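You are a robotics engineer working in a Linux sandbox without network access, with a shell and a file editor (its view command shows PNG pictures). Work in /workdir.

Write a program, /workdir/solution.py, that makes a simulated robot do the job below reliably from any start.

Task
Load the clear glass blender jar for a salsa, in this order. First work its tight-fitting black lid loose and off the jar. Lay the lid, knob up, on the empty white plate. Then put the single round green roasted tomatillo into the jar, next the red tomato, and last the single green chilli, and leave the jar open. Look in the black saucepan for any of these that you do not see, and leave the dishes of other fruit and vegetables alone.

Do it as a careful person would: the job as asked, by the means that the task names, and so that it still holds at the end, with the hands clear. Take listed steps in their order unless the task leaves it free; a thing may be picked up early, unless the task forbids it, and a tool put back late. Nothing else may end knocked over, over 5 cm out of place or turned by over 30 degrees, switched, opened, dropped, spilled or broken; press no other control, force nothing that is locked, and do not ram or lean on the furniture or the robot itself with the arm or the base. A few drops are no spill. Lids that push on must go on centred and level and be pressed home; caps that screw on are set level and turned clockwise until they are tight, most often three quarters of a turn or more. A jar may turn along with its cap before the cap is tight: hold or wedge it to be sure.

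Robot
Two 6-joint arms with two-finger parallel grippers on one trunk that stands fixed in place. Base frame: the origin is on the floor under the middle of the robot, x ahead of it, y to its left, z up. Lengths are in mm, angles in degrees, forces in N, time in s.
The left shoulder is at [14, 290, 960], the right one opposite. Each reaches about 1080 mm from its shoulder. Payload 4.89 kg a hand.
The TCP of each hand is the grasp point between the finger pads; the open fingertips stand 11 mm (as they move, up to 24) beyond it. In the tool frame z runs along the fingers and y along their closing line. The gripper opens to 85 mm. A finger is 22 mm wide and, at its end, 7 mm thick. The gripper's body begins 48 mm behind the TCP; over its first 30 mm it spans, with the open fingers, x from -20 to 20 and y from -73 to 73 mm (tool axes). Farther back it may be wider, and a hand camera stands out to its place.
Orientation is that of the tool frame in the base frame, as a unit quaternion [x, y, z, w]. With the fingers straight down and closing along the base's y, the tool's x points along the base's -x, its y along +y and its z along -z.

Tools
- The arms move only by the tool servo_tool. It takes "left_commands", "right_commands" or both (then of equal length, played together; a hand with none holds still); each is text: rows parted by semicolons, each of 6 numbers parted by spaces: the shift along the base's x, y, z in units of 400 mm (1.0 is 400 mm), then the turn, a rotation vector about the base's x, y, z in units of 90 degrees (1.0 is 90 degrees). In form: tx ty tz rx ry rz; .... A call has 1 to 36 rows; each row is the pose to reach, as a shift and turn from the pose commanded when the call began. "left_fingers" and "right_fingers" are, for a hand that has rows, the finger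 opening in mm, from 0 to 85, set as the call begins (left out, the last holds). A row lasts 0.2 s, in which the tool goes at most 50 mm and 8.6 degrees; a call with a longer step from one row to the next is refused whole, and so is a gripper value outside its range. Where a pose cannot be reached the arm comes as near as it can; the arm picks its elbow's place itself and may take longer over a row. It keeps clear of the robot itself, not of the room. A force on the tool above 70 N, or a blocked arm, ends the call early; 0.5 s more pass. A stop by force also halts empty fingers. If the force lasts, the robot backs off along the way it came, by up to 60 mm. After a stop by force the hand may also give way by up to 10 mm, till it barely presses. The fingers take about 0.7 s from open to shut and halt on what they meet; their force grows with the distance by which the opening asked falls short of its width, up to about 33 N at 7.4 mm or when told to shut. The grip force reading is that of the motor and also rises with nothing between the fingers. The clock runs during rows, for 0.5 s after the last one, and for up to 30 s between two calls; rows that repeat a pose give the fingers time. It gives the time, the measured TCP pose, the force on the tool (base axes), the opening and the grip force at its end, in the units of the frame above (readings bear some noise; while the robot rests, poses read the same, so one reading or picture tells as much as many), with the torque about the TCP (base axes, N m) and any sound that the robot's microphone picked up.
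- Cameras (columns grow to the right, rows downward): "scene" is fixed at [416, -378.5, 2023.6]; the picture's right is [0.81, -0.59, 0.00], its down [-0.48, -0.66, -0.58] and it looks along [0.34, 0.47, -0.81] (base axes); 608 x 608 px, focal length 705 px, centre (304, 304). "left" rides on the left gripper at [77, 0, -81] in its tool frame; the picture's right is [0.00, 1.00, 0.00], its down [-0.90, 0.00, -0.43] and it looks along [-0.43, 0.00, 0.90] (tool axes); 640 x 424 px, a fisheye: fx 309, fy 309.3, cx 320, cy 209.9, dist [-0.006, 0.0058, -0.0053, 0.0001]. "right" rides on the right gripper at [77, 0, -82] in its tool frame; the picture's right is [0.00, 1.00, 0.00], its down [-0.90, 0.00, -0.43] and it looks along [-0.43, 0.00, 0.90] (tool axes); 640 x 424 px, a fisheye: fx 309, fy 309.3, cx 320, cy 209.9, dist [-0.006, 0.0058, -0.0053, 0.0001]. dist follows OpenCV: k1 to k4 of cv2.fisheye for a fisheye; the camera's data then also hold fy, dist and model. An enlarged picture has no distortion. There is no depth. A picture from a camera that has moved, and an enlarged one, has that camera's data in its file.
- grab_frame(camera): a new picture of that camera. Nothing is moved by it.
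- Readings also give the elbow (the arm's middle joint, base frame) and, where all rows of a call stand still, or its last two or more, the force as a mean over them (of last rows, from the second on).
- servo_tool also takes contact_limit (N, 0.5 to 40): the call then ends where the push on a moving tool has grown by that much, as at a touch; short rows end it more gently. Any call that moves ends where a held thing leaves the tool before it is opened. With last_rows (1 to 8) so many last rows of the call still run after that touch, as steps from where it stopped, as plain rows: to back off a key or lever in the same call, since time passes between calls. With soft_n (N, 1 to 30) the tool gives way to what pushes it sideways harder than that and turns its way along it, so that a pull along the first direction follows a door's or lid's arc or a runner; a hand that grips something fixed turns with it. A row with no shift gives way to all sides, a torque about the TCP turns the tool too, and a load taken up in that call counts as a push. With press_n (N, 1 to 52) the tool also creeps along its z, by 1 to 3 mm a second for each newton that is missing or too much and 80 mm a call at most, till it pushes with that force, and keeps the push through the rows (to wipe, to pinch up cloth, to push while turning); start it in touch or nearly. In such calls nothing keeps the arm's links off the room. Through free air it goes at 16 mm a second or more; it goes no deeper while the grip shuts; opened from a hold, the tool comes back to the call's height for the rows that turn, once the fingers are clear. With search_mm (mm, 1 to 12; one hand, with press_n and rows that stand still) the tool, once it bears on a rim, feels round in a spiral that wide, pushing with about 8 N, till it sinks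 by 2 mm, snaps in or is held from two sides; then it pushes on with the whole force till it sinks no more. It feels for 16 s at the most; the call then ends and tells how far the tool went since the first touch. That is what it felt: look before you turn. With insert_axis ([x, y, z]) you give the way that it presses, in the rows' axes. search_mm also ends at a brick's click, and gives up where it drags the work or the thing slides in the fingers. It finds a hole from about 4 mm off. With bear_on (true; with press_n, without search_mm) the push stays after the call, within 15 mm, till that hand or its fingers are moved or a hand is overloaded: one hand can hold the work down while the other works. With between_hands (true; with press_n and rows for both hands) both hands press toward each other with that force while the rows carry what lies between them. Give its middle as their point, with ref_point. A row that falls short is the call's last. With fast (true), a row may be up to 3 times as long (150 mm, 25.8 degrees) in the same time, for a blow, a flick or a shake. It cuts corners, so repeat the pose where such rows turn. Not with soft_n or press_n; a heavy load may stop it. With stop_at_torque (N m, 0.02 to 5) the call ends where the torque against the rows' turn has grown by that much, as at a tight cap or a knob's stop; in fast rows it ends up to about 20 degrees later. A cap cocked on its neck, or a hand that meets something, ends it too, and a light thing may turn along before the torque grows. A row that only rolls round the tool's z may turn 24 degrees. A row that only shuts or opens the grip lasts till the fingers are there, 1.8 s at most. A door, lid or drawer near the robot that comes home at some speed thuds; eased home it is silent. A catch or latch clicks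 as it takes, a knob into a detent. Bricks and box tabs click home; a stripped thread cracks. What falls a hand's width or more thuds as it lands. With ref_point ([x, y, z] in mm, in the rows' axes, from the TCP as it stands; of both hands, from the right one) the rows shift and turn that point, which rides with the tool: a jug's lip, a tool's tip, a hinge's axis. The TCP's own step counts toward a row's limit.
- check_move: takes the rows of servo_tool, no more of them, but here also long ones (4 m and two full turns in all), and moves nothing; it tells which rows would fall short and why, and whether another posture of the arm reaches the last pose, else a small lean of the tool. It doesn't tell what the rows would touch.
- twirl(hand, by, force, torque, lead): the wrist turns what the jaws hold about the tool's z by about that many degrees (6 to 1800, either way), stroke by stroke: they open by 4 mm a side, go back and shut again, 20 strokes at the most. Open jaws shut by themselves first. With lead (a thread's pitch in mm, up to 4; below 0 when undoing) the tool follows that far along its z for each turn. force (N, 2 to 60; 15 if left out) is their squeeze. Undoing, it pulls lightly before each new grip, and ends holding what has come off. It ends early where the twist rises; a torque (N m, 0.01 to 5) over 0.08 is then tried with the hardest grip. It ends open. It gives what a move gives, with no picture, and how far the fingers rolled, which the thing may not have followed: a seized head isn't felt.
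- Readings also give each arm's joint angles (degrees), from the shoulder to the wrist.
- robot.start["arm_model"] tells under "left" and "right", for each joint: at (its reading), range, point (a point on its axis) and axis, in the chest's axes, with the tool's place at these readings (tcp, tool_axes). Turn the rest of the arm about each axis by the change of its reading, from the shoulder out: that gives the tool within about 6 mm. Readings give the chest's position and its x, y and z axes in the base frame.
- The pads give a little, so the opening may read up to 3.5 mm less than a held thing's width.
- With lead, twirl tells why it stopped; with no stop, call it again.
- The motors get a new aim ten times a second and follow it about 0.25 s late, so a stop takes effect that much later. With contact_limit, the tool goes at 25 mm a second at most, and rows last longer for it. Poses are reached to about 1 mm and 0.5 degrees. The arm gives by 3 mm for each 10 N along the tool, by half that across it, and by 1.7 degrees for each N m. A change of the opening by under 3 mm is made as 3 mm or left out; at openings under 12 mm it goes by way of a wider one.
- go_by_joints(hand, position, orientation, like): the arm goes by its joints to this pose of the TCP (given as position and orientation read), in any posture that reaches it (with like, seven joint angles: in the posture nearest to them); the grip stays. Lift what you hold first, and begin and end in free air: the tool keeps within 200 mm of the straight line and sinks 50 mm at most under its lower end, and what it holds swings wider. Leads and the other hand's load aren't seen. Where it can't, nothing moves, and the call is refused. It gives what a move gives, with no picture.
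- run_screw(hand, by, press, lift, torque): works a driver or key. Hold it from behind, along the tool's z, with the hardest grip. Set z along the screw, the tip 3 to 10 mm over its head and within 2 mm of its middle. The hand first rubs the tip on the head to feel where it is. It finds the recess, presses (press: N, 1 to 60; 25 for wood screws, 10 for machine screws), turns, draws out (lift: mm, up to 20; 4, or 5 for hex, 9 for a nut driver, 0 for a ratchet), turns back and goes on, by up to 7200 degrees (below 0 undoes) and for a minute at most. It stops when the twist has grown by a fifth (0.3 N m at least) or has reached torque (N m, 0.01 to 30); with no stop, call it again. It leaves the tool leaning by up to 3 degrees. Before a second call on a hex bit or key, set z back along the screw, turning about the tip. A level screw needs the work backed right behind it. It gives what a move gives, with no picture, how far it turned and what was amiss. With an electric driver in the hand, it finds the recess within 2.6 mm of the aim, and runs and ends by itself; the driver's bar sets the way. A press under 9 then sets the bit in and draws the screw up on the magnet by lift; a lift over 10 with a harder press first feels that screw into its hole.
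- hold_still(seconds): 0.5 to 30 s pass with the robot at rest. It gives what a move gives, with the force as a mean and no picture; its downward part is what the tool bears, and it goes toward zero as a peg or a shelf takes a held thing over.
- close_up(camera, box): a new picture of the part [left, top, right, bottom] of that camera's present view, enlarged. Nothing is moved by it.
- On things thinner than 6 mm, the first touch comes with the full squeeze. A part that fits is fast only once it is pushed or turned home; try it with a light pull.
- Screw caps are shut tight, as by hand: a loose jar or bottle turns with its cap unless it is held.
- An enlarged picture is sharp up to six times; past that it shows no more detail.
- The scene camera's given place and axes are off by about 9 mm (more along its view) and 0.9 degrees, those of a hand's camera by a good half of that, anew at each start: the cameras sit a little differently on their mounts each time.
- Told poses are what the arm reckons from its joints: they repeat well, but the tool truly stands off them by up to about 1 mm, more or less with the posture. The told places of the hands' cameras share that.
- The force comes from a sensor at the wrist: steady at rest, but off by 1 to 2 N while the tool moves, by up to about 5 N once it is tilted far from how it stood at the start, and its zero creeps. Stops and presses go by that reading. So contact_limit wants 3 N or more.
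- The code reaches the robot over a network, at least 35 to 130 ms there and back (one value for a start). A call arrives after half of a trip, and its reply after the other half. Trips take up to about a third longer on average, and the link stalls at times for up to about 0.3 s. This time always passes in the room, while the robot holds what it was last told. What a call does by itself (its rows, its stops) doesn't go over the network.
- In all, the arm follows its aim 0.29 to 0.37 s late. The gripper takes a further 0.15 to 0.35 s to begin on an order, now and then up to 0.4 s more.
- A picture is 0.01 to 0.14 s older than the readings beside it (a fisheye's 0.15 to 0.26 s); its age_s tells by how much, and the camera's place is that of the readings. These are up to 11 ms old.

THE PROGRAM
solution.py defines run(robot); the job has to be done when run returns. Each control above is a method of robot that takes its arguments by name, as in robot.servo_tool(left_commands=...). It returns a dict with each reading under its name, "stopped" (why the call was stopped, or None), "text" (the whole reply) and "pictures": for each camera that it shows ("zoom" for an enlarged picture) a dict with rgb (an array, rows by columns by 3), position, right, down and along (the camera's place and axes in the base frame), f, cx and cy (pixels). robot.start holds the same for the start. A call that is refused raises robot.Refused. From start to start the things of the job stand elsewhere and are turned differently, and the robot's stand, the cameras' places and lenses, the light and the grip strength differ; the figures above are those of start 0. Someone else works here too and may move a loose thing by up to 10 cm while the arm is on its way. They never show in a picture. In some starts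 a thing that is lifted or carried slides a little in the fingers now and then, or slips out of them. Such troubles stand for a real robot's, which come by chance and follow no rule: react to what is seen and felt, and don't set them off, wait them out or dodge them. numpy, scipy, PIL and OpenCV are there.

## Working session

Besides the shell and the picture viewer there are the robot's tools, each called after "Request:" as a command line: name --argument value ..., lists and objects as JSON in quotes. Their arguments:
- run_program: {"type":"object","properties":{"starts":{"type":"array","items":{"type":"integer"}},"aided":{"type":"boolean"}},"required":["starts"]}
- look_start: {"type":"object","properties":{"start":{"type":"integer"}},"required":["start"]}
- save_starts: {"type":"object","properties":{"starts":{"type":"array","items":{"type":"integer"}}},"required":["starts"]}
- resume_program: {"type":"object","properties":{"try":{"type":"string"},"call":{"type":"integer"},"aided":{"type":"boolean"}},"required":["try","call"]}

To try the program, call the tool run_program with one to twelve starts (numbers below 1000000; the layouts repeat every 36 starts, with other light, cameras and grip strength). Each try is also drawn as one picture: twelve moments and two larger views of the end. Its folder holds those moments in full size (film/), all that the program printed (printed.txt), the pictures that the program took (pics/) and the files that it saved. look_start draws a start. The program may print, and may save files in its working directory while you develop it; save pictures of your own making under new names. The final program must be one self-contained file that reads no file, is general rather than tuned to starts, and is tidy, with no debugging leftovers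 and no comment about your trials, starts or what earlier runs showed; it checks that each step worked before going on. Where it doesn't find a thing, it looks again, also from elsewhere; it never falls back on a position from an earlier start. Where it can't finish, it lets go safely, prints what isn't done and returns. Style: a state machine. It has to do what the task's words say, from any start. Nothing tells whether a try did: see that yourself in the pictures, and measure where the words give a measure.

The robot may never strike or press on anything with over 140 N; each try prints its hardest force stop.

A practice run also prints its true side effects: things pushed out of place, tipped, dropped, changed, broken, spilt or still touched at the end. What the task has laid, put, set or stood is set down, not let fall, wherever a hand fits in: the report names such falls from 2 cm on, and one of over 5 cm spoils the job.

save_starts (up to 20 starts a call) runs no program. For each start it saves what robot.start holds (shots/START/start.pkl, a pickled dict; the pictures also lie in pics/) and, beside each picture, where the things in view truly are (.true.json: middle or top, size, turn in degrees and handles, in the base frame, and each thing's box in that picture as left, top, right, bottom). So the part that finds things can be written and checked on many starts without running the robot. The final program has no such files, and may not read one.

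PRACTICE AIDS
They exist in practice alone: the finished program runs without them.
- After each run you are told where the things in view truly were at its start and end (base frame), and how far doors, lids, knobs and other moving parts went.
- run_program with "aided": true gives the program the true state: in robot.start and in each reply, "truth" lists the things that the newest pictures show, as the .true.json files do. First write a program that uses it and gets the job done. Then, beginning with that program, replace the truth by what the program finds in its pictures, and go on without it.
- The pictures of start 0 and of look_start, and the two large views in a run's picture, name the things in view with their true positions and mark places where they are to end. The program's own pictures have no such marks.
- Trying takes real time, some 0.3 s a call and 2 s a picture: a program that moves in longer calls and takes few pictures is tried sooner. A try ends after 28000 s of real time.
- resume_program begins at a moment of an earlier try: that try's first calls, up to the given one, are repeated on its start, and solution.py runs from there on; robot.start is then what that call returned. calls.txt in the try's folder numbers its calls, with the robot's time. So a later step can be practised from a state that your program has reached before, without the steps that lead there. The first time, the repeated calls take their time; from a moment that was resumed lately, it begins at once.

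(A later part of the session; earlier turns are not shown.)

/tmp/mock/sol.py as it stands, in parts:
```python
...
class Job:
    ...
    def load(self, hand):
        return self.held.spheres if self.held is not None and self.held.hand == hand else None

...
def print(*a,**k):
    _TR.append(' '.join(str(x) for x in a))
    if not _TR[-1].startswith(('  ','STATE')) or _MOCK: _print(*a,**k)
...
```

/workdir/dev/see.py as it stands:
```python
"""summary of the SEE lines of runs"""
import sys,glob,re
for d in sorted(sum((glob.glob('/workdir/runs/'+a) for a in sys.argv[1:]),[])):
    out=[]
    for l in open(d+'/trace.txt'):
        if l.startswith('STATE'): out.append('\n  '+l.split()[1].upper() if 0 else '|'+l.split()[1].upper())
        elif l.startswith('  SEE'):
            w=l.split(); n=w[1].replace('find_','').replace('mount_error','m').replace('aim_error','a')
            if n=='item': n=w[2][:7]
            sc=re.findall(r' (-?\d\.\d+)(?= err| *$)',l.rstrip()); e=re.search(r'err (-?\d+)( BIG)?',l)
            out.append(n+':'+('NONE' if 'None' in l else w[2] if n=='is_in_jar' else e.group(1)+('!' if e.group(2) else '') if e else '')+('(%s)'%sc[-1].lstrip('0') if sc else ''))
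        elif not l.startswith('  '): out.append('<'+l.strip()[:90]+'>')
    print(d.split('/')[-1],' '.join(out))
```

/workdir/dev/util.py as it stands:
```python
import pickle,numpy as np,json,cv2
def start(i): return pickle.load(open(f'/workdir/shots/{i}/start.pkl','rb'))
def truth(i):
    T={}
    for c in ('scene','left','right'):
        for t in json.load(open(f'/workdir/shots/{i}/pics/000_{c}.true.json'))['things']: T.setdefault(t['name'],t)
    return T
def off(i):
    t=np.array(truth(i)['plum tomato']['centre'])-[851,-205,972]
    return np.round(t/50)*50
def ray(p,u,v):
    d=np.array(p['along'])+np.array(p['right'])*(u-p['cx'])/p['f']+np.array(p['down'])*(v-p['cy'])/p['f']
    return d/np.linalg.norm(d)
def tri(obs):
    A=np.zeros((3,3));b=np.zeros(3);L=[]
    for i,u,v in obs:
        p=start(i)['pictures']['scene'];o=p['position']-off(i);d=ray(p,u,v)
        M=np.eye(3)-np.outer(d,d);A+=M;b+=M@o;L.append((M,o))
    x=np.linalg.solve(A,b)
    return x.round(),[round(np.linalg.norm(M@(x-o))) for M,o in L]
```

Request:
run_program --starts '[144,147,150,154,155,159,161,166,171,172,173,179]' --aided true

```text
start 144: the program ran to its end; ended at 312 s after 156 calls; force stops 0; side effects: none; picture: runs/030_start144/film.png
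truly, at the start (base frame, mm): blender jar middle [1046.0, 93.0, 1017.0], turned -13.0 degrees; blender lid middle [1022.0, 99.0, 1150.0], turned -13.0 degrees; enamel plate middle [849.0, 638.0, 911.0], turned 47.0 degrees; roasted tomatillo middle [939.0, -285.0, 964.0], turned -93.0 degrees; plum tomato middle [901.0, -205.0, 972.0], turned -95.0 degrees; jalapeno chilli middle [936.0, 270.0, 911.0], turned -8.0 degrees
truly, at the end (base frame, mm): blender jar middle [1043.0, 87.0, 1017.0], turned -18.0 degrees; blender lid middle [850.0, 638.0, 927.0], turned -119.0 degrees; enamel plate middle [849.0, 638.0, 911.0], turned 47.0 degrees; roasted tomatillo middle [1011.0, 119.0, 938.0], turned -150.0 degrees; plum tomato middle [1019.0, 74.0, 950.0], turned -15.0 degrees; jalapeno chilli middle [1019.0, 110.0, 959.0], turned 18.0 degrees
truly, parts that move: blender rotor turns from 0 (shut) to 360 (open) degrees: -0 at the start, -1.5 to -0 on the way, -1.5 at the end; pot drawer slides from 0 (shut) to 350 (open) mm: 0 at the start, 0 to 0 on the way, 0 at the end; oven knob turns from 0 (shut) to 240 (open) degrees: 0 at the start, 0 to 0 on the way, 0 at the end; oven light button slides from 0 (shut) to 4 (open) mm: -0 at the start, -0 to -0 on the way, -0 at the end; pan drawer slides from 0 (shut) to 350 (open) mm: 0 at the start, 0 to 0 on the way, 0 at the end; front left burner knob turns from 0 (shut) to 160 (open) degrees: 0 at the start, 0 to 0 on the way, 0 at the end; back left burner knob turns from 0 (shut) to 160 (open) degrees: 0 at the start, 0 to 0 on the way, 0 at the end; centre burner knob turns from 0 (shut) to 160 (open) degrees: 0 at the start, 0 to 0 on the way, 0 at the end
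The jar is loaded and open.
END clock 312 calls 156 cpu 30 troubles 0

start 147: the program ran to its end; ended at 304 s after 142 calls; force stops 0; side effects: none; picture: runs/030_start147/film.png
truly, at the start (base frame, mm): blender jar middle [914.0, 178.0, 1017.0], turned -93.0 degrees; blender lid middle [915.0, 202.0, 1150.0], turned -93.0 degrees; enamel plate middle [868.0, 440.0, 911.0], turned 152.0 degrees; roasted tomatillo middle [939.0, -285.0, 964.0], turned -93.0 degrees; plum tomato middle [901.0, -205.0, 972.0], turned -95.0 degrees; jalapeno chilli middle [1088.0, 172.0, 911.0], turned -29.0 degrees
truly, at the end (base frame, mm): blender jar middle [913.0, 180.0, 1017.0], turned -94.0 degrees; blender lid middle [867.0, 441.0, 927.0], turned -113.0 degrees; enamel plate middle [868.0, 440.0, 911.0], turned 152.0 degrees; roasted tomatillo middle [897.0, 182.0, 937.0], turned 122.0 degrees; plum tomato middle [926.0, 225.0, 956.0], turned 4.0 degrees; jalapeno chilli middle [886.0, 210.0, 959.0], turned -82.0 degrees
truly, parts that move: blender rotor turns from 0 (shut) to 360 (open) degrees: -0 at the start, -0 to 9.5 on the way, 9.5 at the end; pot drawer slides from 0 (shut) to 350 (open) mm: 0 at the start, 0 to 0 on the way, 0 at the end; pan drawer slides from 0 (shut) to 350 (open) mm: 0 at the start, 0 to 0 on the way, 0 at the end; oven knob turns from 0 (shut) to 240 (open) degrees: 0 at the start, 0 to 0 on the way, 0 at the end; oven light button slides from 0 (shut) to 4 (open) mm: -0 at the start, -0 to -0 on the way, -0 at the end; front left burner knob turns from 0 (shut) to 160 (open) degrees: 0 at the start, 0 to 0 on the way, 0 at the end; back left burner knob turns from 0 (shut) to 160 (open) degrees: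 0 at the start, 0 to 0 on the way, 0 at the end
The jar is loaded and open.
END clock 304 calls 142 cpu 37 troubles 0

start 150: the program ran to its end; ended at 270 s after 130 calls; force stops 0; side effects: none; picture: runs/030_start150/film.png
truly, at the start (base frame, mm): blender jar middle [1003.0, 177.0, 1017.0], turned -12.0 degrees; blender lid middle [979.0, 182.0, 1150.0], turned -12.0 degrees; enamel plate middle [823.0, 550.0, 911.0], turned -70.0 degrees; roasted tomatillo middle [939.0, -285.0, 964.0], turned -93.0 degrees; plum tomato middle [901.0, -205.0, 972.0], turned -95.0 degrees; jalapeno chilli middle [959.0, 320.0, 911.0], turned -94.0 degrees
truly, at the end (base frame, mm): blender jar middle [989.0, 159.0, 1017.0], turned -17.0 degrees; blender lid middle [821.0, 548.0, 927.0], turned -35.0 degrees; enamel plate middle [823.0, 550.0, 911.0], turned -70.0 degrees; roasted tomatillo middle [985.0, 155.0, 936.0], turned 25.0 degrees; plum tomato middle [947.0, 171.0, 949.0], turned -102.0 degrees; jalapeno chilli middle [976.0, 200.0, 955.0], turned 117.0 degrees
truly, parts that move: blender rotor turns from 0 (shut) to 360 (open) degrees: -0 at the start, -0.1 to 0.6 on the way, 0.6 at the end; pot drawer slides from 0 (shut) to 350 (open) mm: 0 at the start, 0 to 0 on the way, 0 at the end; oven knob turns from 0 (shut) to 240 (open) degrees: 0 at the start, 0 to 0 on the way, 0 at the end; oven light button slides from 0 (shut) to 4 (open) mm: -0 at the start, -0 to -0 on the way, -0 at the end; pan drawer slides from 0 (shut) to 350 (open) mm: 0 at the start, 0 to 0 on the way, 0 at the end; front left burner knob turns from 0 (shut) to 160 (open) degrees: 0 at the start, 0 to 0 on the way, 0 at the end; back left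 burner knob turns from 0 (shut) to 160 (open) degrees: 0 at the start, 0 to 0 on the way, 0 at the end; centre burner knob turns from 0 (shut) to 160 (open) degrees: 0 at the start, 0 to 0 on the way, 0 at the end
The jar is loaded and open.
END clock 270 calls 130 cpu 31 troubles 0

start 154: the program ran to its end; ended at 231 s after 108 calls; force stops 0; side effects: none; picture: runs/030_start154/film.png
truly, at the start (base frame, mm): blender jar middle [753.0, 122.0, 1017.0], turned 176.0 degrees; blender lid middle [777.0, 120.0, 1150.0], turned 176.0 degrees; enamel plate middle [865.0, 536.0, 911.0], turned -66.0 degrees; roasted tomatillo middle [889.0, -285.0, 964.0], turned -93.0 degrees; plum tomato middle [851.0, -205.0, 972.0], turned -95.0 degrees; jalapeno chilli middle [1015.0, 31.0, 911.0], turned -102.0 degrees
truly, at the end (base frame, mm): blender jar middle [753.0, 121.0, 1017.0], turned 176.0 degrees; blender lid middle [867.0, 537.0, 927.0], turned -174.0 degrees; enamel plate middle [865.0, 536.0, 911.0], turned -66.0 degrees; roasted tomatillo middle [781.0, 143.0, 936.0], turned -46.0 degrees; plum tomato middle [762.0, 106.0, 950.0], turned 126.0 degrees; jalapeno chilli middle [802.0, 124.0, 947.0], turned -86.0 degrees; saucepan middle [903.0, -308.0, 1005.0], turned -52.0 degrees
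truly, parts that move: blender rotor turns from 0 (shut) to 360 (open) degrees: -0 at the start, -1.6 to 0.1 on the way, -1.5 at the end; oven knob turns from 0 (shut) to 240 (open) degrees: 0 at the start, 0 to 0 on the way, 0 at the end; pot drawer slides from 0 (shut) to 350 (open) mm: 0 at the start, 0 to 0 on the way, 0 at the end; oven light button slides from 0 (shut) to 4 (open) mm: -0 at the start, -0 to -0 on the way, -0 at the end; pan drawer slides from 0 (shut) to 350 (open) mm: 0 at the start, 0 to 0 on the way, 0 at the end; front left burner knob turns from 0 (shut) to 160 (open) degrees: 0 at the start, 0 to 0 on the way, 0 at the end; back left burner knob turns from 0 (shut) to 160 (open) degrees: 0 at the start, 0 to 0 on the way, 0 at the end; centre burner knob turns from 0 (shut) to 160 (open) degrees: 0 at the start, 0 to 0 on the way, 0 at the end
The jar is loaded and open.
END clock 230 calls 108 cpu 43 troubles 0

start 155: the program ran to its end; ended at 478 s after 194 calls; force stops 0; side effects: none; picture: runs/030_start155/film.png
truly, at the start (base frame, mm): blender jar middle [834.0, 163.0, 1017.0], turned -126.0 degrees; blender lid middle [848.0, 183.0, 1150.0], turned -126.0 degrees; enamel plate middle [786.0, 616.0, 911.0], turned 158.0 degrees; roasted tomatillo middle [889.0, -285.0, 964.0], turned -93.0 degrees; plum tomato middle [851.0, -205.0, 972.0], turned -95.0 degrees; jalapeno chilli middle [1041.0, 200.0, 911.0], turned -166.0 degrees
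truly, at the end (base frame, mm): blender jar middle [834.0, 164.0, 1017.0], turned -126.0 degrees; blender lid middle [787.0, 616.0, 927.0], turned -126.0 degrees; enamel plate middle [786.0, 616.0, 911.0], turned 158.0 degrees; roasted tomatillo middle [837.0, 162.0, 935.0], turned 9.0 degrees; plum tomato middle [866.0, 194.0, 948.0], turned 125.0 degrees; jalapeno chilli middle [1041.0, 200.0, 911.0], turned -166.0 degrees
truly, parts that move: blender rotor turns from 0 (shut) to 360 (open) degrees: -0 at the start, -0.3 to 0.2 on the way, -0.1 at the end; oven knob turns from 0 (shut) to 240 (open) degrees: 0 at the start, 0 to 0 on the way, 0 at the end; oven light button slides from 0 (shut) to 4 (open) mm: -0 at the start, -0 to -0 on the way, -0 at the end; pot drawer slides from 0 (shut) to 350 (open) mm: 0 at the start, 0 to 0 on the way, 0 at the end; pan drawer slides from 0 (shut) to 350 (open) mm: 0 at the start, 0 to 0 on the way, 0 at the end; front left burner knob turns from 0 (shut) to 160 (open) degrees: 0 at the start, 0 to 0 on the way, 0 at the end; back left burner knob turns from 0 (shut) to 160 (open) degrees: 0 at the start, 0 to 0 on the way, 0 at the end
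Could not pick an ingredient up: the left hand cannot reach it.
Could not pick an ingredient up: the left hand cannot reach it.
Could not pick an ingredient up: the left hand cannot reach it.
Could not pick an ingredient up: the left hand cannot reach it.
Could not pick an ingredient up: the left hand cannot reach it.
Could not pick an ingredient up: the left hand cannot reach it.
Could not pick an ingredient up: the left hand cannot reach it.
Could not pick an ingredient up: the left hand cannot reach it.
Could not pick an ingredient up: the left hand cannot reach it.
Could not pick an ingredient up: the left hand cannot reach it.
Could not pick an ingredient up: the left hand cannot reach it.
Could not pick an ingredient up: the left hand cannot reach it.
Could not pick an ingredient up: the left hand cannot reach it.
Not done: the chilli is not in the jar.
END clock 478 calls 194 cpu 170 troubles 13

start 159: the program ran to its end; ended at 262 s after 124 calls; force stops 0; side effects: none; picture: runs/030_start159/film.png
truly, at the start (base frame, mm): blender jar middle [774.0, 42.0, 1017.0], turned 96.0 degrees; blender lid middle [777.0, 18.0, 1150.0], turned 96.0 degrees; enamel plate middle [879.0, 575.0, 911.0], turned 75.0 degrees; roasted tomatillo middle [889.0, -335.0, 964.0], turned -93.0 degrees; plum tomato middle [851.0, -255.0, 972.0], turned -95.0 degrees; jalapeno chilli middle [841.0, 337.0, 911.0], turned -110.0 degrees
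truly, at the end (base frame, mm): blender jar middle [776.0, 43.0, 1017.0], turned 97.0 degrees; blender lid middle [878.0, 576.0, 927.0], turned 174.0 degrees; enamel plate middle [879.0, 575.0, 911.0], turned 75.0 degrees; roasted tomatillo middle [775.0, -6.0, 935.0], turned 64.0 degrees; plum tomato middle [780.0, 40.0, 951.0], turned 167.0 degrees; jalapeno chilli middle [811.0, -2.0, 957.0], turned -62.0 degrees
truly, parts that move: blender rotor turns from 0 (shut) to 360 (open) degrees: -0 at the start, -14.8 to -0 on the way, -14.7 at the end; oven knob turns from 0 (shut) to 240 (open) degrees: 0 at the start, 0 to 0 on the way, 0 at the end; pot drawer slides from 0 (shut) to 350 (open) mm: 0 at the start, 0 to 0 on the way, 0 at the end; oven light button slides from 0 (shut) to 4 (open) mm: -0 at the start, -0 to -0 on the way, -0 at the end; pan drawer slides from 0 (shut) to 350 (open) mm: 0 at the start, 0 to 0 on the way, 0 at the end; front left burner knob turns from 0 (shut) to 160 (open) degrees: 0 at the start, 0 to 0 on the way, 0 at the end; back left burner knob turns from 0 (shut) to 160 (open) degrees: 0 at the start, 0 to 0 on the way, 0 at the end; centre burner knob turns from 0 (shut) to 160 (open) degrees: 0 at the start, 0 to 0 on the way, 0 at the end
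The jar is loaded and open.
END clock 262 calls 124 cpu 41 troubles 0

start 161: the program ran to its end; ended at 265 s after 123 calls; force stops 0; side effects: none; picture: runs/030_start161/film.png
truly, at the start (base frame, mm): blender jar middle [771.0, 191.0, 1017.0], turned 50.0 degrees; blender lid middle [755.0, 173.0, 1150.0], turned 50.0 degrees; enamel plate middle [764.0, 623.0, 911.0], turned -152.0 degrees; roasted tomatillo middle [889.0, -285.0, 964.0], turned -93.0 degrees; plum tomato middle [851.0, -205.0, 972.0], turned -95.0 degrees; jalapeno chilli middle [1061.0, 190.0, 911.0], turned 3.0 degrees
truly, at the end (base frame, mm): blender jar middle [771.0, 191.0, 1017.0], turned 50.0 degrees; blender lid middle [766.0, 623.0, 927.0], turned -125.0 degrees; enamel plate middle [764.0, 623.0, 911.0], turned -152.0 degrees; roasted tomatillo middle [755.0, 199.0, 937.0], turned 75.0 degrees; plum tomato middle [764.0, 152.0, 952.0], turned -171.0 degrees; jalapeno chilli middle [729.0, 192.0, 955.0], turned 79.0 degrees; saucepan middle [903.0, -308.0, 1005.0], turned -52.0 degrees
truly, parts that move: blender rotor turns from 0 (shut) to 360 (open) degrees: -0 at the start, -0.4 to 0.2 on the way, -0.4 at the end; pot drawer slides from 0 (shut) to 350 (open) mm: 0 at the start, 0 to 0 on the way, 0 at the end; oven knob turns from 0 (shut) to 240 (open) degrees: 0 at the start, 0 to 0 on the way, 0 at the end; pan drawer slides from 0 (shut) to 350 (open) mm: 0 at the start, 0 to 0 on the way, 0 at the end; oven light button slides from 0 (shut) to 4 (open) mm: -0 at the start, -0 to -0 on the way, -0 at the end; front left burner knob turns from 0 (shut) to 160 (open) degrees: 0 at the start, 0 to 0 on the way, 0 at the end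; back left burner knob turns from 0 (shut) to 160 (open) degrees: 0 at the start, 0 to 0 on the way, 0 at the end; centre burner knob turns from 0 (shut) to 160 (open) degrees: 0 at the start, 0 to 0 on the way, 0 at the end
The jar is loaded and open.
END clock 265 calls 123 cpu 42 troubles 0

start 166: the program ran to its end; ended at 308 s after 141 calls; force stops 0; side effects: none; picture: runs/030_start166/film.png
truly, at the start (base frame, mm): blender jar middle [735.0, 208.0, 1017.0], turned -172.0 degrees; blender lid middle [759.0, 211.0, 1150.0], turned -172.0 degrees; enamel plate middle [769.0, 502.0, 911.0], turned -175.0 degrees; roasted tomatillo middle [889.0, -284.0, 964.0], turned -93.0 degrees; plum tomato middle [851.0, -205.0, 972.0], turned -95.0 degrees; jalapeno chilli middle [1002.0, 164.0, 911.0], turned 173.0 degrees
truly, at the end (base frame, mm): blender jar middle [737.0, 209.0, 1017.0], turned -172.0 degrees; blender lid middle [769.0, 501.0, 927.0], turned -113.0 degrees; enamel plate middle [769.0, 502.0, 911.0], turned -175.0 degrees; roasted tomatillo middle [747.0, 192.0, 935.0], turned -126.0 degrees; plum tomato middle [780.0, 213.0, 955.0], turned -35.0 degrees; jalapeno chilli middle [735.0, 215.0, 956.0], turned 76.0 degrees; saucepan middle [903.0, -308.0, 1005.0], turned -52.0 degrees
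truly, parts that move: blender rotor turns from 0 (shut) to 360 (open) degrees: -0 at the start, -2.4 to 0.1 on the way, -2.4 at the end; pot drawer slides from 0 (shut) to 350 (open) mm: 0 at the start, 0 to 0 on the way, 0 at the end; pan drawer slides from 0 (shut) to 350 (open) mm: 0 at the start, 0 to 0 on the way, 0 at the end; oven knob turns from 0 (shut) to 240 (open) degrees: 0 at the start, 0 to 0 on the way, 0 at the end; oven light button slides from 0 (shut) to 4 (open) mm: -0 at the start, -0 to -0 on the way, -0 at the end; front left burner knob turns from 0 (shut) to 160 (open) degrees: 0 at the start, 0 to 0 on the way, 0 at the end; back left burner knob turns from 0 (shut) to 160 (open) degrees: 0 at the start, 0 to 0 on the way, 0 at the end; centre burner knob turns from 0 (shut) to 160 (open) degrees: 0 at the start, 0 to 0 on the way, 0 at the end
The jar is loaded and open.
END clock 308 calls 141 cpu 47 troubles 0

start 171: the program ran to its end; ended at 337 s after 158 calls; force stops 0; side effects: none; picture: runs/030_start171/film.png
truly, at the start (base frame, mm): blender jar middle [792.0, 121.0, 1017.0], turned 103.0 degrees; blender lid middle [797.0, 98.0, 1150.0], turned 103.0 degrees; enamel plate middle [768.0, 465.0, 911.0], turned 164.0 degrees; roasted tomatillo middle [889.0, -485.0, 964.0], turned -93.0 degrees; plum tomato middle [850.0, -405.0, 972.0], turned -95.0 degrees; jalapeno chilli middle [964.0, 8.0, 911.0], turned 140.0 degrees
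truly, at the end (base frame, mm): blender jar middle [794.0, 125.0, 1017.0], turned 108.0 degrees; blender lid middle [770.0, 466.0, 927.0], turned 140.0 degrees; enamel plate middle [768.0, 465.0, 911.0], turned 164.0 degrees; roasted tomatillo middle [787.0, 84.0, 936.0], turned -77.0 degrees; plum tomato middle [803.0, 123.0, 950.0], turned -172.0 degrees; jalapeno chilli middle [811.0, 74.0, 951.0], turned -142.0 degrees
truly, parts that move: blender rotor turns from 0 (shut) to 360 (open) degrees: -0 at the start, -0.3 to 0.1 on the way, -0.3 at the end; pot drawer slides from 0 (shut) to 350 (open) mm: 0 at the start, 0 to 0 on the way, 0 at the end; pan drawer slides from 0 (shut) to 350 (open) mm: 0 at the start, 0 to 0 on the way, 0 at the end; oven light button slides from 0 (shut) to 4 (open) mm: -0 at the start, -0 to -0 on the way, -0 at the end; oven knob turns from 0 (shut) to 240 (open) degrees: 0 at the start, 0 to 0 on the way, 0 at the end; front left burner knob turns from 0 (shut) to 160 (open) degrees: 0 at the start, 0 to 0 on the way, 0 at the end; back left burner knob turns from 0 (shut) to 160 (open) degrees: 0 at the start, 0 to 0 on the way, 0 at the end; centre burner knob turns from 0 (shut) to 160 (open) degrees: 0 at the start, 0 to 0 on the way, 0 at the end
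The jar is loaded and open.
END clock 337 calls 158 cpu 52 troubles 0

start 172: the program ran to its end; ended at 288 s after 129 calls; force stops 0; side effects: none; picture: runs/030_start172/film.png
truly, at the start (base frame, mm): blender jar middle [881.0, -34.0, 1017.0], turned 54.0 degrees; blender lid middle [867.0, -53.0, 1150.0], turned 54.0 degrees; enamel plate middle [697.0, 401.0, 911.0], turned -166.0 degrees; roasted tomatillo middle [839.0, -435.0, 964.0], turned -93.0 degrees; plum tomato middle [800.0, -355.0, 972.0], turned -95.0 degrees; jalapeno chilli middle [961.0, 202.0, 911.0], turned 141.0 degrees
truly, at the end (base frame, mm): blender jar middle [881.0, -38.0, 1017.0], turned 56.0 degrees; blender lid middle [698.0, 402.0, 927.0], turned 124.0 degrees; enamel plate middle [697.0, 401.0, 911.0], turned -166.0 degrees; roasted tomatillo middle [847.0, -72.0, 937.0], turned -30.0 degrees; plum tomato middle [888.0, -64.0, 951.0], turned -121.0 degrees; jalapeno chilli middle [845.0, -36.0, 942.0], turned 50.0 degrees
truly, parts that move: blender rotor turns from 0 (shut) to 360 (open) degrees: -0 at the start, -1.3 to -0 on the way, -1.2 at the end; pot drawer slides from 0 (shut) to 350 (open) mm: 0 at the start, 0 to 0 on the way, 0 at the end; pan drawer slides from 0 (shut) to 350 (open) mm: 0 at the start, 0 to 0 on the way, 0 at the end; oven knob turns from 0 (shut) to 240 (open) degrees: 0 at the start, 0 to 0 on the way, 0 at the end; oven light button slides from 0 (shut) to 4 (open) mm: -0 at the start, -0 to -0 on the way, -0 at the end; front left burner knob turns from 0 (shut) to 160 (open) degrees: 0 at the start, 0 to 0 on the way, 0 at the end; back left burner knob turns from 0 (shut) to 160 (open) degrees: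 0 at the start, 0 to 0 on the way, 0 at the end; centre burner knob turns from 0 (shut) to 160 (open) degrees: 0 at the start, 0 to 0 on the way, 0 at the end
The jar is loaded and open.
END clock 288 calls 129 cpu 37 troubles 0

start 173: the program ran to its end; ended at 229 s after 108 calls; force stops 0; side effects: none; picture: runs/030_start173/film.png
truly, at the start (base frame, mm): blender jar middle [780.0, -39.0, 1017.0], turned 133.0 degrees; blender lid middle [797.0, -56.0, 1150.0], turned 133.0 degrees; enamel plate middle [802.0, 386.0, 911.0], turned 56.0 degrees; roasted tomatillo middle [889.0, -385.0, 964.0], turned -93.0 degrees; plum tomato middle [851.0, -305.0, 972.0], turned -95.0 degrees; jalapeno chilli middle [995.0, -4.0, 911.0], turned 138.0 degrees
truly, at the end (base frame, mm): blender jar middle [781.0, -39.0, 1017.0], turned 134.0 degrees; blender lid middle [803.0, 383.0, 927.0], turned 123.0 degrees; enamel plate middle [802.0, 386.0, 911.0], turned 56.0 degrees; roasted tomatillo middle [794.0, -82.0, 935.0], turned -117.0 degrees; plum tomato middle [816.0, -44.0, 947.0], turned -43.0 degrees; jalapeno chilli middle [770.0, -58.0, 945.0], turned 95.0 degrees
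truly, parts that move: blender rotor turns from 0 (shut) to 360 (open) degrees: -0 at the start, -0 to 3.2 on the way, 3.2 at the end; pot drawer slides from 0 (shut) to 350 (open) mm: 0 at the start, 0 to 0 on the way, 0 at the end; oven knob turns from 0 (shut) to 240 (open) degrees: 0 at the start, 0 to 0 on the way, 0 at the end; oven light button slides from 0 (shut) to 4 (open) mm: -0 at the start, -0 to -0 on the way, -0 at the end; pan drawer slides from 0 (shut) to 350 (open) mm: 0 at the start, 0 to 0 on the way, 0 at the end; front left burner knob turns from 0 (shut) to 160 (open) degrees: 0 at the start, 0 to 0 on the way, 0 at the end; back left burner knob turns from 0 (shut) to 160 (open) degrees: 0 at the start, 0 to 0 on the way, 0 at the end; centre burner knob turns from 0 (shut) to 160 (open) degrees: 0 at the start, 0 to 0 on the way, 0 at the end
The jar is loaded and open.
END clock 229 calls 108 cpu 40 troubles 0

start 179: the program ran to its end; ended at 233 s after 107 calls; force stops 0; side effects: none; picture: runs/030_start179/film.png
truly, at the start (base frame, mm): blender jar middle [976.0, 80.0, 1017.0], turned -106.0 degrees; blender lid middle [983.0, 104.0, 1150.0], turned -106.0 degrees; enamel plate middle [878.0, 554.0, 911.0], turned 164.0 degrees; roasted tomatillo middle [939.0, -285.0, 964.0], turned -93.0 degrees; plum tomato middle [901.0, -205.0, 972.0], turned -95.0 degrees; jalapeno chilli middle [957.0, 303.0, 911.0], turned 87.0 degrees
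truly, at the end (base frame, mm): blender jar middle [976.0, 81.0, 1017.0], turned -106.0 degrees; blender lid middle [878.0, 554.0, 927.0], turned -26.0 degrees; enamel plate middle [878.0, 554.0, 911.0], turned 164.0 degrees; roasted tomatillo middle [962.0, 91.0, 935.0], turned -5.0 degrees; plum tomato middle [1003.0, 112.0, 947.0], turned 117.0 degrees; jalapeno chilli middle [974.0, 70.0, 954.0], turned -164.0 degrees
truly, parts that move: blender rotor turns from 0 (shut) to 360 (open) degrees: -0 at the start, -0.1 to 6.2 on the way, 6.1 at the end; oven knob turns from 0 (shut) to 240 (open) degrees: 0 at the start, 0 to 0 on the way, 0 at the end; oven light button slides from 0 (shut) to 4 (open) mm: -0 at the start, -0 to -0 on the way, -0 at the end; pot drawer slides from 0 (shut) to 350 (open) mm: 0 at the start, 0 to 0 on the way, 0 at the end; pan drawer slides from 0 (shut) to 350 (open) mm: 0 at the start, 0 to 0 on the way, 0 at the end; front left burner knob turns from 0 (shut) to 160 (open) degrees: 0 at the start, 0 to 0 on the way, 0 at the end; back left burner knob turns from 0 (shut) to 160 (open) degrees: 0 at the start, 0 to 0 on the way, 0 at the end; centre burner knob turns from 0 (shut) to 160 (open) degrees: 0 at the start, 0 to 0 on the way, 0 at the end
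The jar is loaded and open.
END clock 232 calls 107 cpu 27 troubles 0
```

```bash
cd /workdir && python dev/see.py '030_start155' | cut -c1-1500; python - <<'E'
import pickle,glob,numpy as np
for r in sorted(glob.glob('/workdir/runs/*_start*')):
    n=int(r.split('start')[-1])
    if n%36!=11: continue
    try: L=pickle.load(open(r+'/log.pkl','rb'))
    except Exception: continue
    W=[e for e in L if 'world' in e and e['world']['clutter']]
    if not W: continue
    e=W[0]; print(r.split('/')[-1], {k:(np.round(v[0]),round(v[1])) for k,v in e['items'].items() if k=='chilli'}, [(int(m[0]),int(m[1]),int(rr)) for m,rr,t in e['world']['clutter']])
E
ls runs/030_start155/pics | head -20; cat dev/replay.sh; ls dev
```

```text
030_start155 |CALIBRATE m:(.79) a:(.89) m:(.79) m:(.82) a:(.85) m:(.82) corner:(.67) |SURVEY pan:2(.77) plate:3(.76) knob:1(.76) handle:-1(.74) chilli:8(.64) tomato:2(.59) tomatil:2(.49) |SLIDE_JAR |PULL_LID jar:3(.49) handle:-0(.67) knob:3(.73) |LAY_LID plate:2(.47) knob:3(.65) |PICK pan:1(.63) tomatil:2(.55) |DELIVER jar:1(.56) |PEEK jar:1(.66) is_in_jar:tomatillo |PICK pan:2(.72) tomato:3(.66) pan:2(.71) tomato:2(.68) |DELIVER jar:1(.58) |PEEK jar:1(.55) is_in_jar:tomato |PICK <Could not pick an ingredient up: the left hand cannot reach it.> |RECOVER |SURVEY pan:2(.79) plate:2(.7) knob:2(.72) jar:1(.55) handle:-0(.76) chilli:8(.62) |SLIDE_JAR |PICK <Could not pick an ingredient up: the left hand cannot reach it.> |RECOVER |SURVEY pan:1(.77) plate:2(.67) knob:2(.72) jar:0(.56) handle:0(.75) chilli:9(.63) |SLIDE_JAR |PICK <Could not pick an ingredient up: the left hand cannot reach it.> |RECOVER |SURVEY pan:1(.78) plate:2(.67) knob:4(.72) jar:0(.56) handle:0(.76) chilli:12(.62) |SLIDE_JAR |PICK <Could not pick an ingredient up: the left hand cannot reach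 it.> |RECOVER |SURVEY pan:2(.77) plate:2(.68) knob:1(.72) jar:0(.55) handle:0(.75) chilli:8(.62) |SLIDE_JAR |PICK <Could not pick an ingredient up: the left hand cannot reach it.> |RECOVER |SURVEY pan:1(.78) plate:3(.69) knob:2(.71) jar:0(.56) handle:0(.76) chilli:9(.65) |SLIDE_JAR |PICK <Could not pick an ingredient up: the left hand cannot reach it.> |RECOVER |SURVEY pan:1(.77) plate:3(.69) knob:3(.72) jar:0(.57) handle:0(
000_left.json
000_left.png
000_right.json
000_right.png
000_scene.json
000_scene.png
002_left.json
002_left.png
005_right.json
005_right.png
007_left.json
007_left.png
009_right.json
009_right.png
010_left.json
010_left.png
013_left.json
013_left.png
014_right.json
014_right.png
#!/bin/bash
cd /workdir; (python dev/replay.py "$1" 0 $2 & python dev/replay.py "$1" 1 $2; wait)
python - <<'P'
import pickle,numpy as np
R=sum((pickle.load(open(f'/tmp/replay{i}.pkl','rb')) for i in (0,1)),[])
for k in sorted({r[:2] for r in R}):
    r=[x for x in R if x[:2]==k]; e,a,b=np.array([x[4:] for x in r]).T; i=np.argmin(a-b); j=np.argmax(e)
    print('%-9s %-16s n%3d err %.0f/%.0f/%.0f true %.2f/%.2f false %.2f/%.2f margin %.2f'%(*k,len(r),*np.percentile(e,[50,90,100]),a.min(),np.median(a),np.median(b),b.max(),(a-b).min()),r[i][2][:3]+'_'+r[i][2][9:],r[i][3][:5],'| worst',r[j][2][:3]+'_'+r[j][2][9:],r[j][3][:5])
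P
bott.pkl
bott.py
data.py
dbg.py
dist.py
e1.py
e10.py
e2.py
e3.py
e4.py
e5.py
e6.py
e7.py
e8.py
e9.py
ed.py
feas.py
feas2.py
feas3.py
feas4.py
geo.py
grips.py
hook_cal.py
hook_collect.py
hook_fault.py
hook_log.py
hook_truth.py
lay.py
lib0.py
mc.sh
mock.py
mockall.sh
mont.py
replay.py
replay.sh
see.py
sq.py
tab.py
tile.py
util.py
v1.py
v10.py
v11.py
v12.py
v13.py
v14.py
v15.py
v16.py
v17.py
v18.py
v2.py
v3.py
v4.py
v5.py
v6.py
v7.py
v8.py
v9.py
vis.py
w1.py
w2.pyTraceback (most recent call last):
  File "<stdin>", line 7, in <module>
KeyError: 'clutter'
```

```bash
cd /workdir && python - <<'E'
import pickle,glob,numpy as np
for r in sorted(glob.glob('/workdir/runs/*_start*')):
    n=int(r.split('start')[-1])
    if n%36!=11: continue
    try: L=pickle.load(open(r+'/log.pkl','rb'))
    except Exception: continue
    W=[e for e in L if 'world' in e and e['world'].get('clutter')]
    if not W: continue
    e=W[0]; print(r.split('/')[-1], {k:(np.round(v[0]),round(v[1])) for k,v in e['items'].items() if k=='chilli'}, [(int(m[0]),int(m[1]),int(rr)) for m,rr,t in e['world']['clutter']])
E
cat dev/hook_truth.py; cat dev/replay.py; cat dev/bott.py | head -30; ls runs/030_start155/pics | sed -n 20,34p
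```

```text
018_start47 {'chilli': (array([1053.,  194.,  912.]), 191)} [(1136, 479, 60), (1191, 449, 60), (1216, 119, 60), (1226, 399, 60), (1231, 494, 60), (1241, 174, 55), (1241, 9, 50), (1241, 64, 50), (1106, 274, 48), (1176, 524, 45), (1131, 539, 26), (1156, 124, 24), (1156, 264, 24)]
029_start83 {'chilli': (array([1045.,  203.,  912.]), 187)} [(1128, 485, 60), (1183, 455, 60), (1213, 130, 60), (1218, 405, 60), (1228, 495, 60), (1243, 185, 60), (1108, 280, 49), (1173, 525, 48), (1243, 75, 42), (1193, 245, 35), (1163, 270, 31), (1128, 545, 26)]
030_start155 {'chilli': (array([1047.,  206.,  912.]), 4)} [(1141, 506, 60), (1201, 486, 60), (1206, 111, 60), (1241, 31, 60), (1241, 441, 60), (1241, 161, 56), (1111, 276, 48), (1241, 531, 30), (1186, 546, 30), (1046, 196, 26), (1186, 416, 26), (1241, 356, 24)]


# ======================= DEV: truth instead of vision (mock only) =======================
def _c(n): return np.array(_R.truth[n]['centre'],float) if n in _R.truth else None
def _jar():
    t=_R.truth['blender jar']; h=np.array(t['handles'][0],float); return at_height(h-106.7*heading(t['yaw']),COUNTER_Z),t['yaw']
_OFF=[]
def _off():
    if not _OFF: _OFF.append(np.round((_c('plum tomato')-[851,-205,972])/50)*50)
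    return _OFF[0]
class View:
    def __init__(s,p,c): s.place=p[0]+p[1]@CAMERA_PLACE; s.axes=CAMERA_AXES@p[1].T
    def hide(s,*a): pass
def find_mount_error(views): return np.zeros(3)
def find_aim_error(views): return np.zeros(2)
def find_cast(views,c): return np.zeros(3)
def find_corner(views): return np.array([648,-35,900.])+_off()
def find_pan(views,world,near=None): return np.array([850.5,-241,947.])+_off()
def find_plate(views,world,near=None): return at_height(_c('enamel plate'),COUNTER_Z)
def find_knob(views,world,near=None): return np.array(_R.truth['blender lid']['handles'][0],float)
def find_jar(views,world,near=None): return _jar()[0]
def find_handle(views,world,near=None): return _jar()[1]
def find_item(kind,views,world,near=None):
    return Item(kind,_c(_N[kind]),_R.truth[_N[kind]]['yaw']) if _N[kind] in _R.truth and not is_in_jar(kind,0,0) else None
def is_in_jar(kind,views,world): return norm((_c(_N[kind])-_jar()[0])[:2])<60
def find_clutter(views,world):
    p=_R.start['pictures']['scene']; im=p['rgb'].astype(float)+4
    r,g,b=im[...,0],im[...,1],im[...,2]
    m=((r>1.9*g)&(g>1.25*b)&(r>70)).astype(int)
    X,Y=np.meshgrid(np.arange(1060,1150,4.)+_off()[0],np.arange(-100,600,4.)); sc=0
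    for z in np.linspace(920,1170,12):
        for dx,dy in ((0,0),(20,0),(-20,0),(0,20),(0,-20)):
            d=np.stack([X+dx,Y+dy,X*0+z],-1)-p['position']; zz=d@p['along']
            uv=np.stack([p['cx']+p['f']*(d@p['right'])/zz,p['cy']+p['f']*(d@p['down'])/zz],-1).round().astype(int)
            ok=(uv>=0).all(-1)&(uv<608).all(-1); uv=uv.clip(0,607)
            sc=sc+m[uv[...,1],uv[...,0]]*ok
    w=sc>=sc.max()-1; ob=np.array([X[w].mean(),Y[w].mean()])
    if sc.max()<5: ob=np.array([1100,400])+_off()[:2]
    return [(ob,45,1200),(ob+[65,-150],42,1200),(ob+[110,-200],40,1200),(ob+[60,130],35,1200),(ob+[20,230],50,1200)]
"""replay.py pattern part names: vision on the logged pictures; prints err(true/false score)"""
exec(open('/workdir/dev/vis.py').read())
_fit=fit; AWAY=[None]
def fit(views, outline, guesses, spacing, slack, keep=6):
    if AWAY[0] is not None and len(guesses): guesses=guesses[norm((guesses[:,:3]-AWAY[0])[:,:2])>45]
    return _fit(views, outline, guesses, spacing, slack, keep)
want=sys.argv[3].split(','); OUT=[]
def both(name,why,e,f,truth):
    if name not in want: return
    AWAY[0]=None; x=f(); a=SC[-1]; AWAY[0]=truth; f(); b=SC[-1]; AWAY[0]=None
    x=x.middle if isinstance(x,Item) else x
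    OUT.append((name,why,e['run'],os.path.basename(e['file']),999 if x is None else norm((x-truth)[:2]),a,b))
rng=np.random.default_rng(0)
for run in data.runs(sys.argv[1])[int(sys.argv[2])::2]:
    G=hand_looks(run); o=offs(run); groups=[]
    for e in G:
        g=groups[-1] if groups else None
        if g and g[-1]['why']==e['why'] and (e['why']=='survey' and len(g)<4 or e['why'] in('measure_jar','measure_handle','measure') and e['cam']=='right' and e['n']==g[-1]['n']+1): g.append(e)
        else: groups.append([e])
    for g in groups:
        e=g[-1]; why=e['why'] if e['why']!='look_from' else e['state']+'1'; vs=[V(x) for x in g]; j,hy=true_jar(e)
        w=World(jar=j,handle=hy,knob=true_knob(e),corner=o+[648,-35,900],pan=o+[850.5,-241,947],plate=at_height(T(e,'enamel plate'),900),clutter=e['world']['clutter'])
        d=np.r_[rng.uniform(-60,60,2),0]; S=why=='survey'
        if S and not w.clutter: w.clutter=find_clutter(vs,w)
        if S: both('corner',why,e,lambda:find_corner([V(x,False) for x in g]),w.corner); both('pan',why,e,lambda:find_pan(vs,w),w.pan)
        if S or why=='measure': both('plate',why,e,lambda:find_plate(vs,w,None if S else w.plate+d),w.plate)
        if S and not e['held'] or why=='measure_knob': both('knob',why+str(int(w.lid_is_on)),e,lambda:find_knob(vs,w,None if S else w.knob+d),w.knob)
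        if S and not w.lid_is_on or why in('measure_jar','measure_handle','peek1'): both('jar',why+str(len(vs)),e,lambda:find_jar(vs,w,j+d),j)
        for k in RECIPE:
            c=T(e,NAMES[k]); inj=norm((c-j)[:2])<60 and c[2]<1000
            if why=='peek1' and 'in' in want and norm((vs[0].place-j)[:2])<80:
                spots = np.vstack([places_about(at_height(w.jar, z), 42.0, 4.0) for z in (COLLAR_Z + 20.0, CONTENTS_Z - 15.0)]); spots = spots[norm(spots[:, :2] - w.jar[:2]) < 42.0]
                s=colour_share(k,vs[0],spots).max(); OUT.append(('in',k.name+str(int(inj)),run,os.path.basename(e['file']),0,s,s))
            if inj or e['held'] and e['held'][1]==k.name: continue
            if S: both(k.name,why,e,lambda:find_item(k,vs,w),c)
            elif why=='measure_item' and k.name in e['items'] and min(e['items'],key=lambda n:norm(e['items'][n][0]-pose_of(e)[0]))==k.name: both(k.name,why,e,lambda:find_item(k,vs,w,c+d),c)
pickle.dump(OUT,open(f'/tmp/replay{sys.argv[2]}.pkl','wb'))
import sys; sys.path.insert(0,'dev')
from util import *
# rough places of the orange bottle and the herb jar from the scene picture
out={}
for i in range(36):
    p=start(i)['pictures']['scene']; im=p['rgb'].astype(float)+4
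    r,g,b=im[...,0],im[...,1],im[...,2]
    m=((r>1.9*g)&(g>1.25*b)&(r>70)).astype(np.uint8)
    best=None
    from lib0 import project
    X,Y=np.meshgrid(np.arange(950,1300,4.),np.arange(-100,600,4.)); sc=0
    for z in np.linspace(920,1170,12):
        for dx,dy in ((0,0),(20,0),(-20,0),(0,20),(0,-20)):
            uv=project(p,np.stack([X+dx,Y+dy,X*0+z],-1)).round().astype(int)
            ok=(uv>=0).all(-1)&(uv<608).all(-1); uv=uv.clip(0,607)
            sc=sc+m[uv[...,1],uv[...,0]]*ok
    w=sc>=sc.max()-1; o=(X[w].mean(),Y[w].mean())
    m=((r>2.6*g)&(g<1.25*b)&(r>60)).astype(np.uint8); sc=0
    for z in np.linspace(1065,1090,3):
        for dx,dy in ((0,0),(12,0),(-12,0),(0,12),(0,-12)):
            uv=project(p,np.stack([X+dx,Y+dy,X*0+z],-1)).round().astype(int)
            ok=(uv>=0).all(-1)&(uv<608).all(-1); uv=uv.clip(0,607)
            sc=sc+m[uv[...,1],uv[...,0]]*ok*(Y<o[1])
    w=sc>=sc.max()-1; h=(X[w].mean(),Y[w].mean())
    out[i]=(o,h); print(i,np.round(o),np.round(h),sc.max(), np.round(np.array(o)-off(i)[:2]),np.round(np.array(h)-off(i)[:2]))
pickle.dump(out,open('dev/bott.pkl','wb'))
014_right.png
017_right.json
017_right.png
021_left.json
021_left.png
022_right.json
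022_right.png
026_left.json
026_left.png
027_right.json
027_right.png
031_left.json
031_left.png
032_right.json
032_right.png
```

```bash
cd /workdir && cat dev/vis.py dev/data.py; ls runs | wc -l; ls runs | cut -c1-3 | uniq -c | tr '\n' ' '
```

```text
import sys,glob,pickle; sys.path.insert(0,'/workdir/dev')
import data
exec(compile(''.join(open(f).read() for f in sorted(glob.glob('/workdir/src/[a-e]_*.py'))),'/tmp/vis_src.py','exec'))
open('/tmp/vis_src.py','w').write(''.join(open(f).read() for f in sorted(glob.glob('/workdir/src/[a-e]_*.py'))))
def pose_of(e):
    r=e['readings'];h=e['cam']
    return np.array(r[h+'_position'],float),Rotation.from_quat(r[h+'_orientation']).as_matrix(),r[h+'_opening']
def hand_looks(run): return [e for e in data.looks(run) if e['cam']!='scene' and 'why' in e]
def gam(im,g=0.55): return (255*(im/255.)**g).astype(np.uint8)
def canvas(v,sc=1): return cv2.resize(gam(v.rgb)[...,::-1].copy(),None,fx=sc,fy=sc,interpolation=cv2.INTER_CUBIC)
def dots(im,v,P,sc=1,col=(0,255,0),r=0):
    for u in (v.project(np.asarray(P,float).reshape(-1,3))+0.5)*sc-0.5:
        if np.isfinite(u).all() and abs(u).max()<1e4: cv2.circle(im,(int(round(u[0])),int(round(u[1]))),r,col,-1)
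def sheet(ims,cols,out='/workdir/view/a.png',sc=1):
    H=max(i.shape[0] for i in ims);W=max(i.shape[1] for i in ims);rows=(len(ims)+cols-1)//cols
    C=np.zeros((rows*H,cols*W,3),np.uint8)
    for k,im in enumerate(ims): C[k//cols*H:k//cols*H+im.shape[0],k%cols*W:k%cols*W+im.shape[1]]=im
    cv2.imwrite(out,C if sc==1 else cv2.resize(C,None,fx=sc,fy=sc,interpolation=cv2.INTER_AREA))
def label(im,t): cv2.putText(im,str(t),(4,14),0,0.45,(0,255,255),1); return im
def T(e,n,k='centre'):
    t=e['truth'].get(n); return None if t is None else np.array(t[k],float)
def true_knob(e): return T(e,'blender lid','handles')[0]
def true_jar(e):
    t=e['truth']['blender jar']; return at_height(np.array(t['handles'][0])-106.7*heading(t['yaw']),900.),t['yaw']
def bodies_of(e):
    r=e['readings']; return [body_spheres(h,np.array(r[h+'_joint angles'])[[0,1,3,4,5,6]],r[h+'_opening'],e['load'][h]) for h in HANDS]
def mkview(e,err=np.zeros(3),hide=True,cast=(0,0,0)):
    v=View(data.loadpic(e['file']),Camera(err,e.get('aims',{}).get(e['cam'],(0,0)),cast))
    if hide:
        for m,r in bodies_of(e): v.hide(m,r+4)
    return v
def draw(im,v,edges,sc=1,slack=0):
    for E in edges:
        st,w=v.steps(E,slack)
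        for p,s,ww,w0 in zip(E.points[0],st[0],w[0],np.broadcast_to(E.weight,st.shape)[0]):
            if w0>0: dots(im,v,p,sc,(255,0,0) if ww==0 else (0,255,0) if s>0.4 else (0,255,255) if s>0 else (0,0,255),1 if sc>1 else 0)
import os
_CAL=pickle.load(open('/tmp/cal.pkl','rb')) if os.path.exists('/tmp/cal.pkl') else {}
def cal(run,h):
    if (run,h) not in _CAL:
        vs=[View(data.loadpic(f'/workdir/runs/{run}/pics/000_{h}.png'),np.zeros(3))]+[mkview(e,hide=False) for e in hand_looks(run) if e['cam']==h][:1]
        _CAL[run,h]=find_mount_error(vs)[0]; pickle.dump(_CAL,open('/tmp/cal.pkl','wb'))
    return _CAL[run,h]
def _err(e): return e['errors'][e['cam']] if 'errors' in e else cal(e['run'],e['cam'])
_CA={}
def _cast(e):
    if 'casts' in e: return e['casts'][e['cam']]
    k=e['run'],e['cam']
    if k not in _CA: _CA[k]=find_cast([mkview(g,_err(g),False) for g in hand_looks(e['run'])[:4] if g['cam']==e['cam']],offs(e['run'])+[648,-35,900])
    return _CA[k]
def V(e,hide=True): return mkview(e,_err(e),hide,_cast(e))
def offs(run): return np.round((np.array(pickle.load(open(f"/workdir/runs/{run}/log.pkl",'rb'))[0]['truth']['plum tomato']['centre'])-[851,-205,972])/50)*50
def ortho(v,x0,x1,y0,y1,z,sc,off=np.zeros(3),step=50):
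    X,Y=np.meshgrid(np.arange(x1,x0,-1/sc),np.arange(y1,y0,-1/sc),indexing='ij')
    im=gam(v.sample(v.rgb,v.project(np.stack([X,Y,X*0+z],-1)+off)).clip(0,255))[...,::-1].copy()
    for x in range(x0,x1,step):
        r=min(int((x1-x)*sc),im.shape[0]-1); im[r,::4]=(0,255,255); cv2.putText(im,str(x),(1,r-2),0,0.35,(0,255,255))
    for y in range(y0,y1,step):
        c=min(int((y1-y)*sc),im.shape[1]-1); im[::4,c]=(0,255,255); cv2.putText(im,str(y),(c+1,10),0,0.35,(0,255,255))
    return im
_good=good; SC=[]
def good(found,least):
    SC.append(found[1]); return _good(found,least)
def err(a,b,n=2): return '   --    ' if a is None else ' '.join('%4.0f'%x for x in (a-b)[:n])
NAMES={TOMATILLO:'roasted tomatillo',TOMATO:'plum tomato',CHILLI:'jalapeno chilli'}
"""dataset of looks from logged runs"""
import pickle,glob,json,cv2,numpy as np,os
def loadpic(f):
    p=json.load(open(f[:-4]+'.json'));p={k:(np.array(v) if isinstance(v,list) else v) for k,v in p.items()}
    p['rgb']=cv2.imread(f)[:,:,::-1].copy();return p
def looks(run):
    L=pickle.load(open(f'/workdir/runs/{run}/log.pkl','rb'))
    F=sorted(f for f in glob.glob(f'/workdir/runs/{run}/pics/*.png') if not os.path.basename(f).startswith('000'))
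    G=[e for e in L if e['name'] in('grab_frame','close_up')]
    assert len(F)==len(G),(run,len(F),len(G))
    for e,f in zip(G,F): e['file']=f; e['run']=run; e['cam']=e['kw']['camera']
    return G
def runs(pat): return sorted(os.path.basename(d) for p in pat.split(',') for d in glob.glob(f'/workdir/runs/{p}') if os.path.exists(d+'/log.pkl'))
119
      1 003       1 004       1 005       1 006       1 007       1 008       4 009       1 010       1 011       1 012       1 013       1 014       8 015       8 016      12 017       8 018       8 019      12 020       1 021       1 022       1 023       1 024       1 025      12 026       6 027       1 028      12 029      12 030 
```

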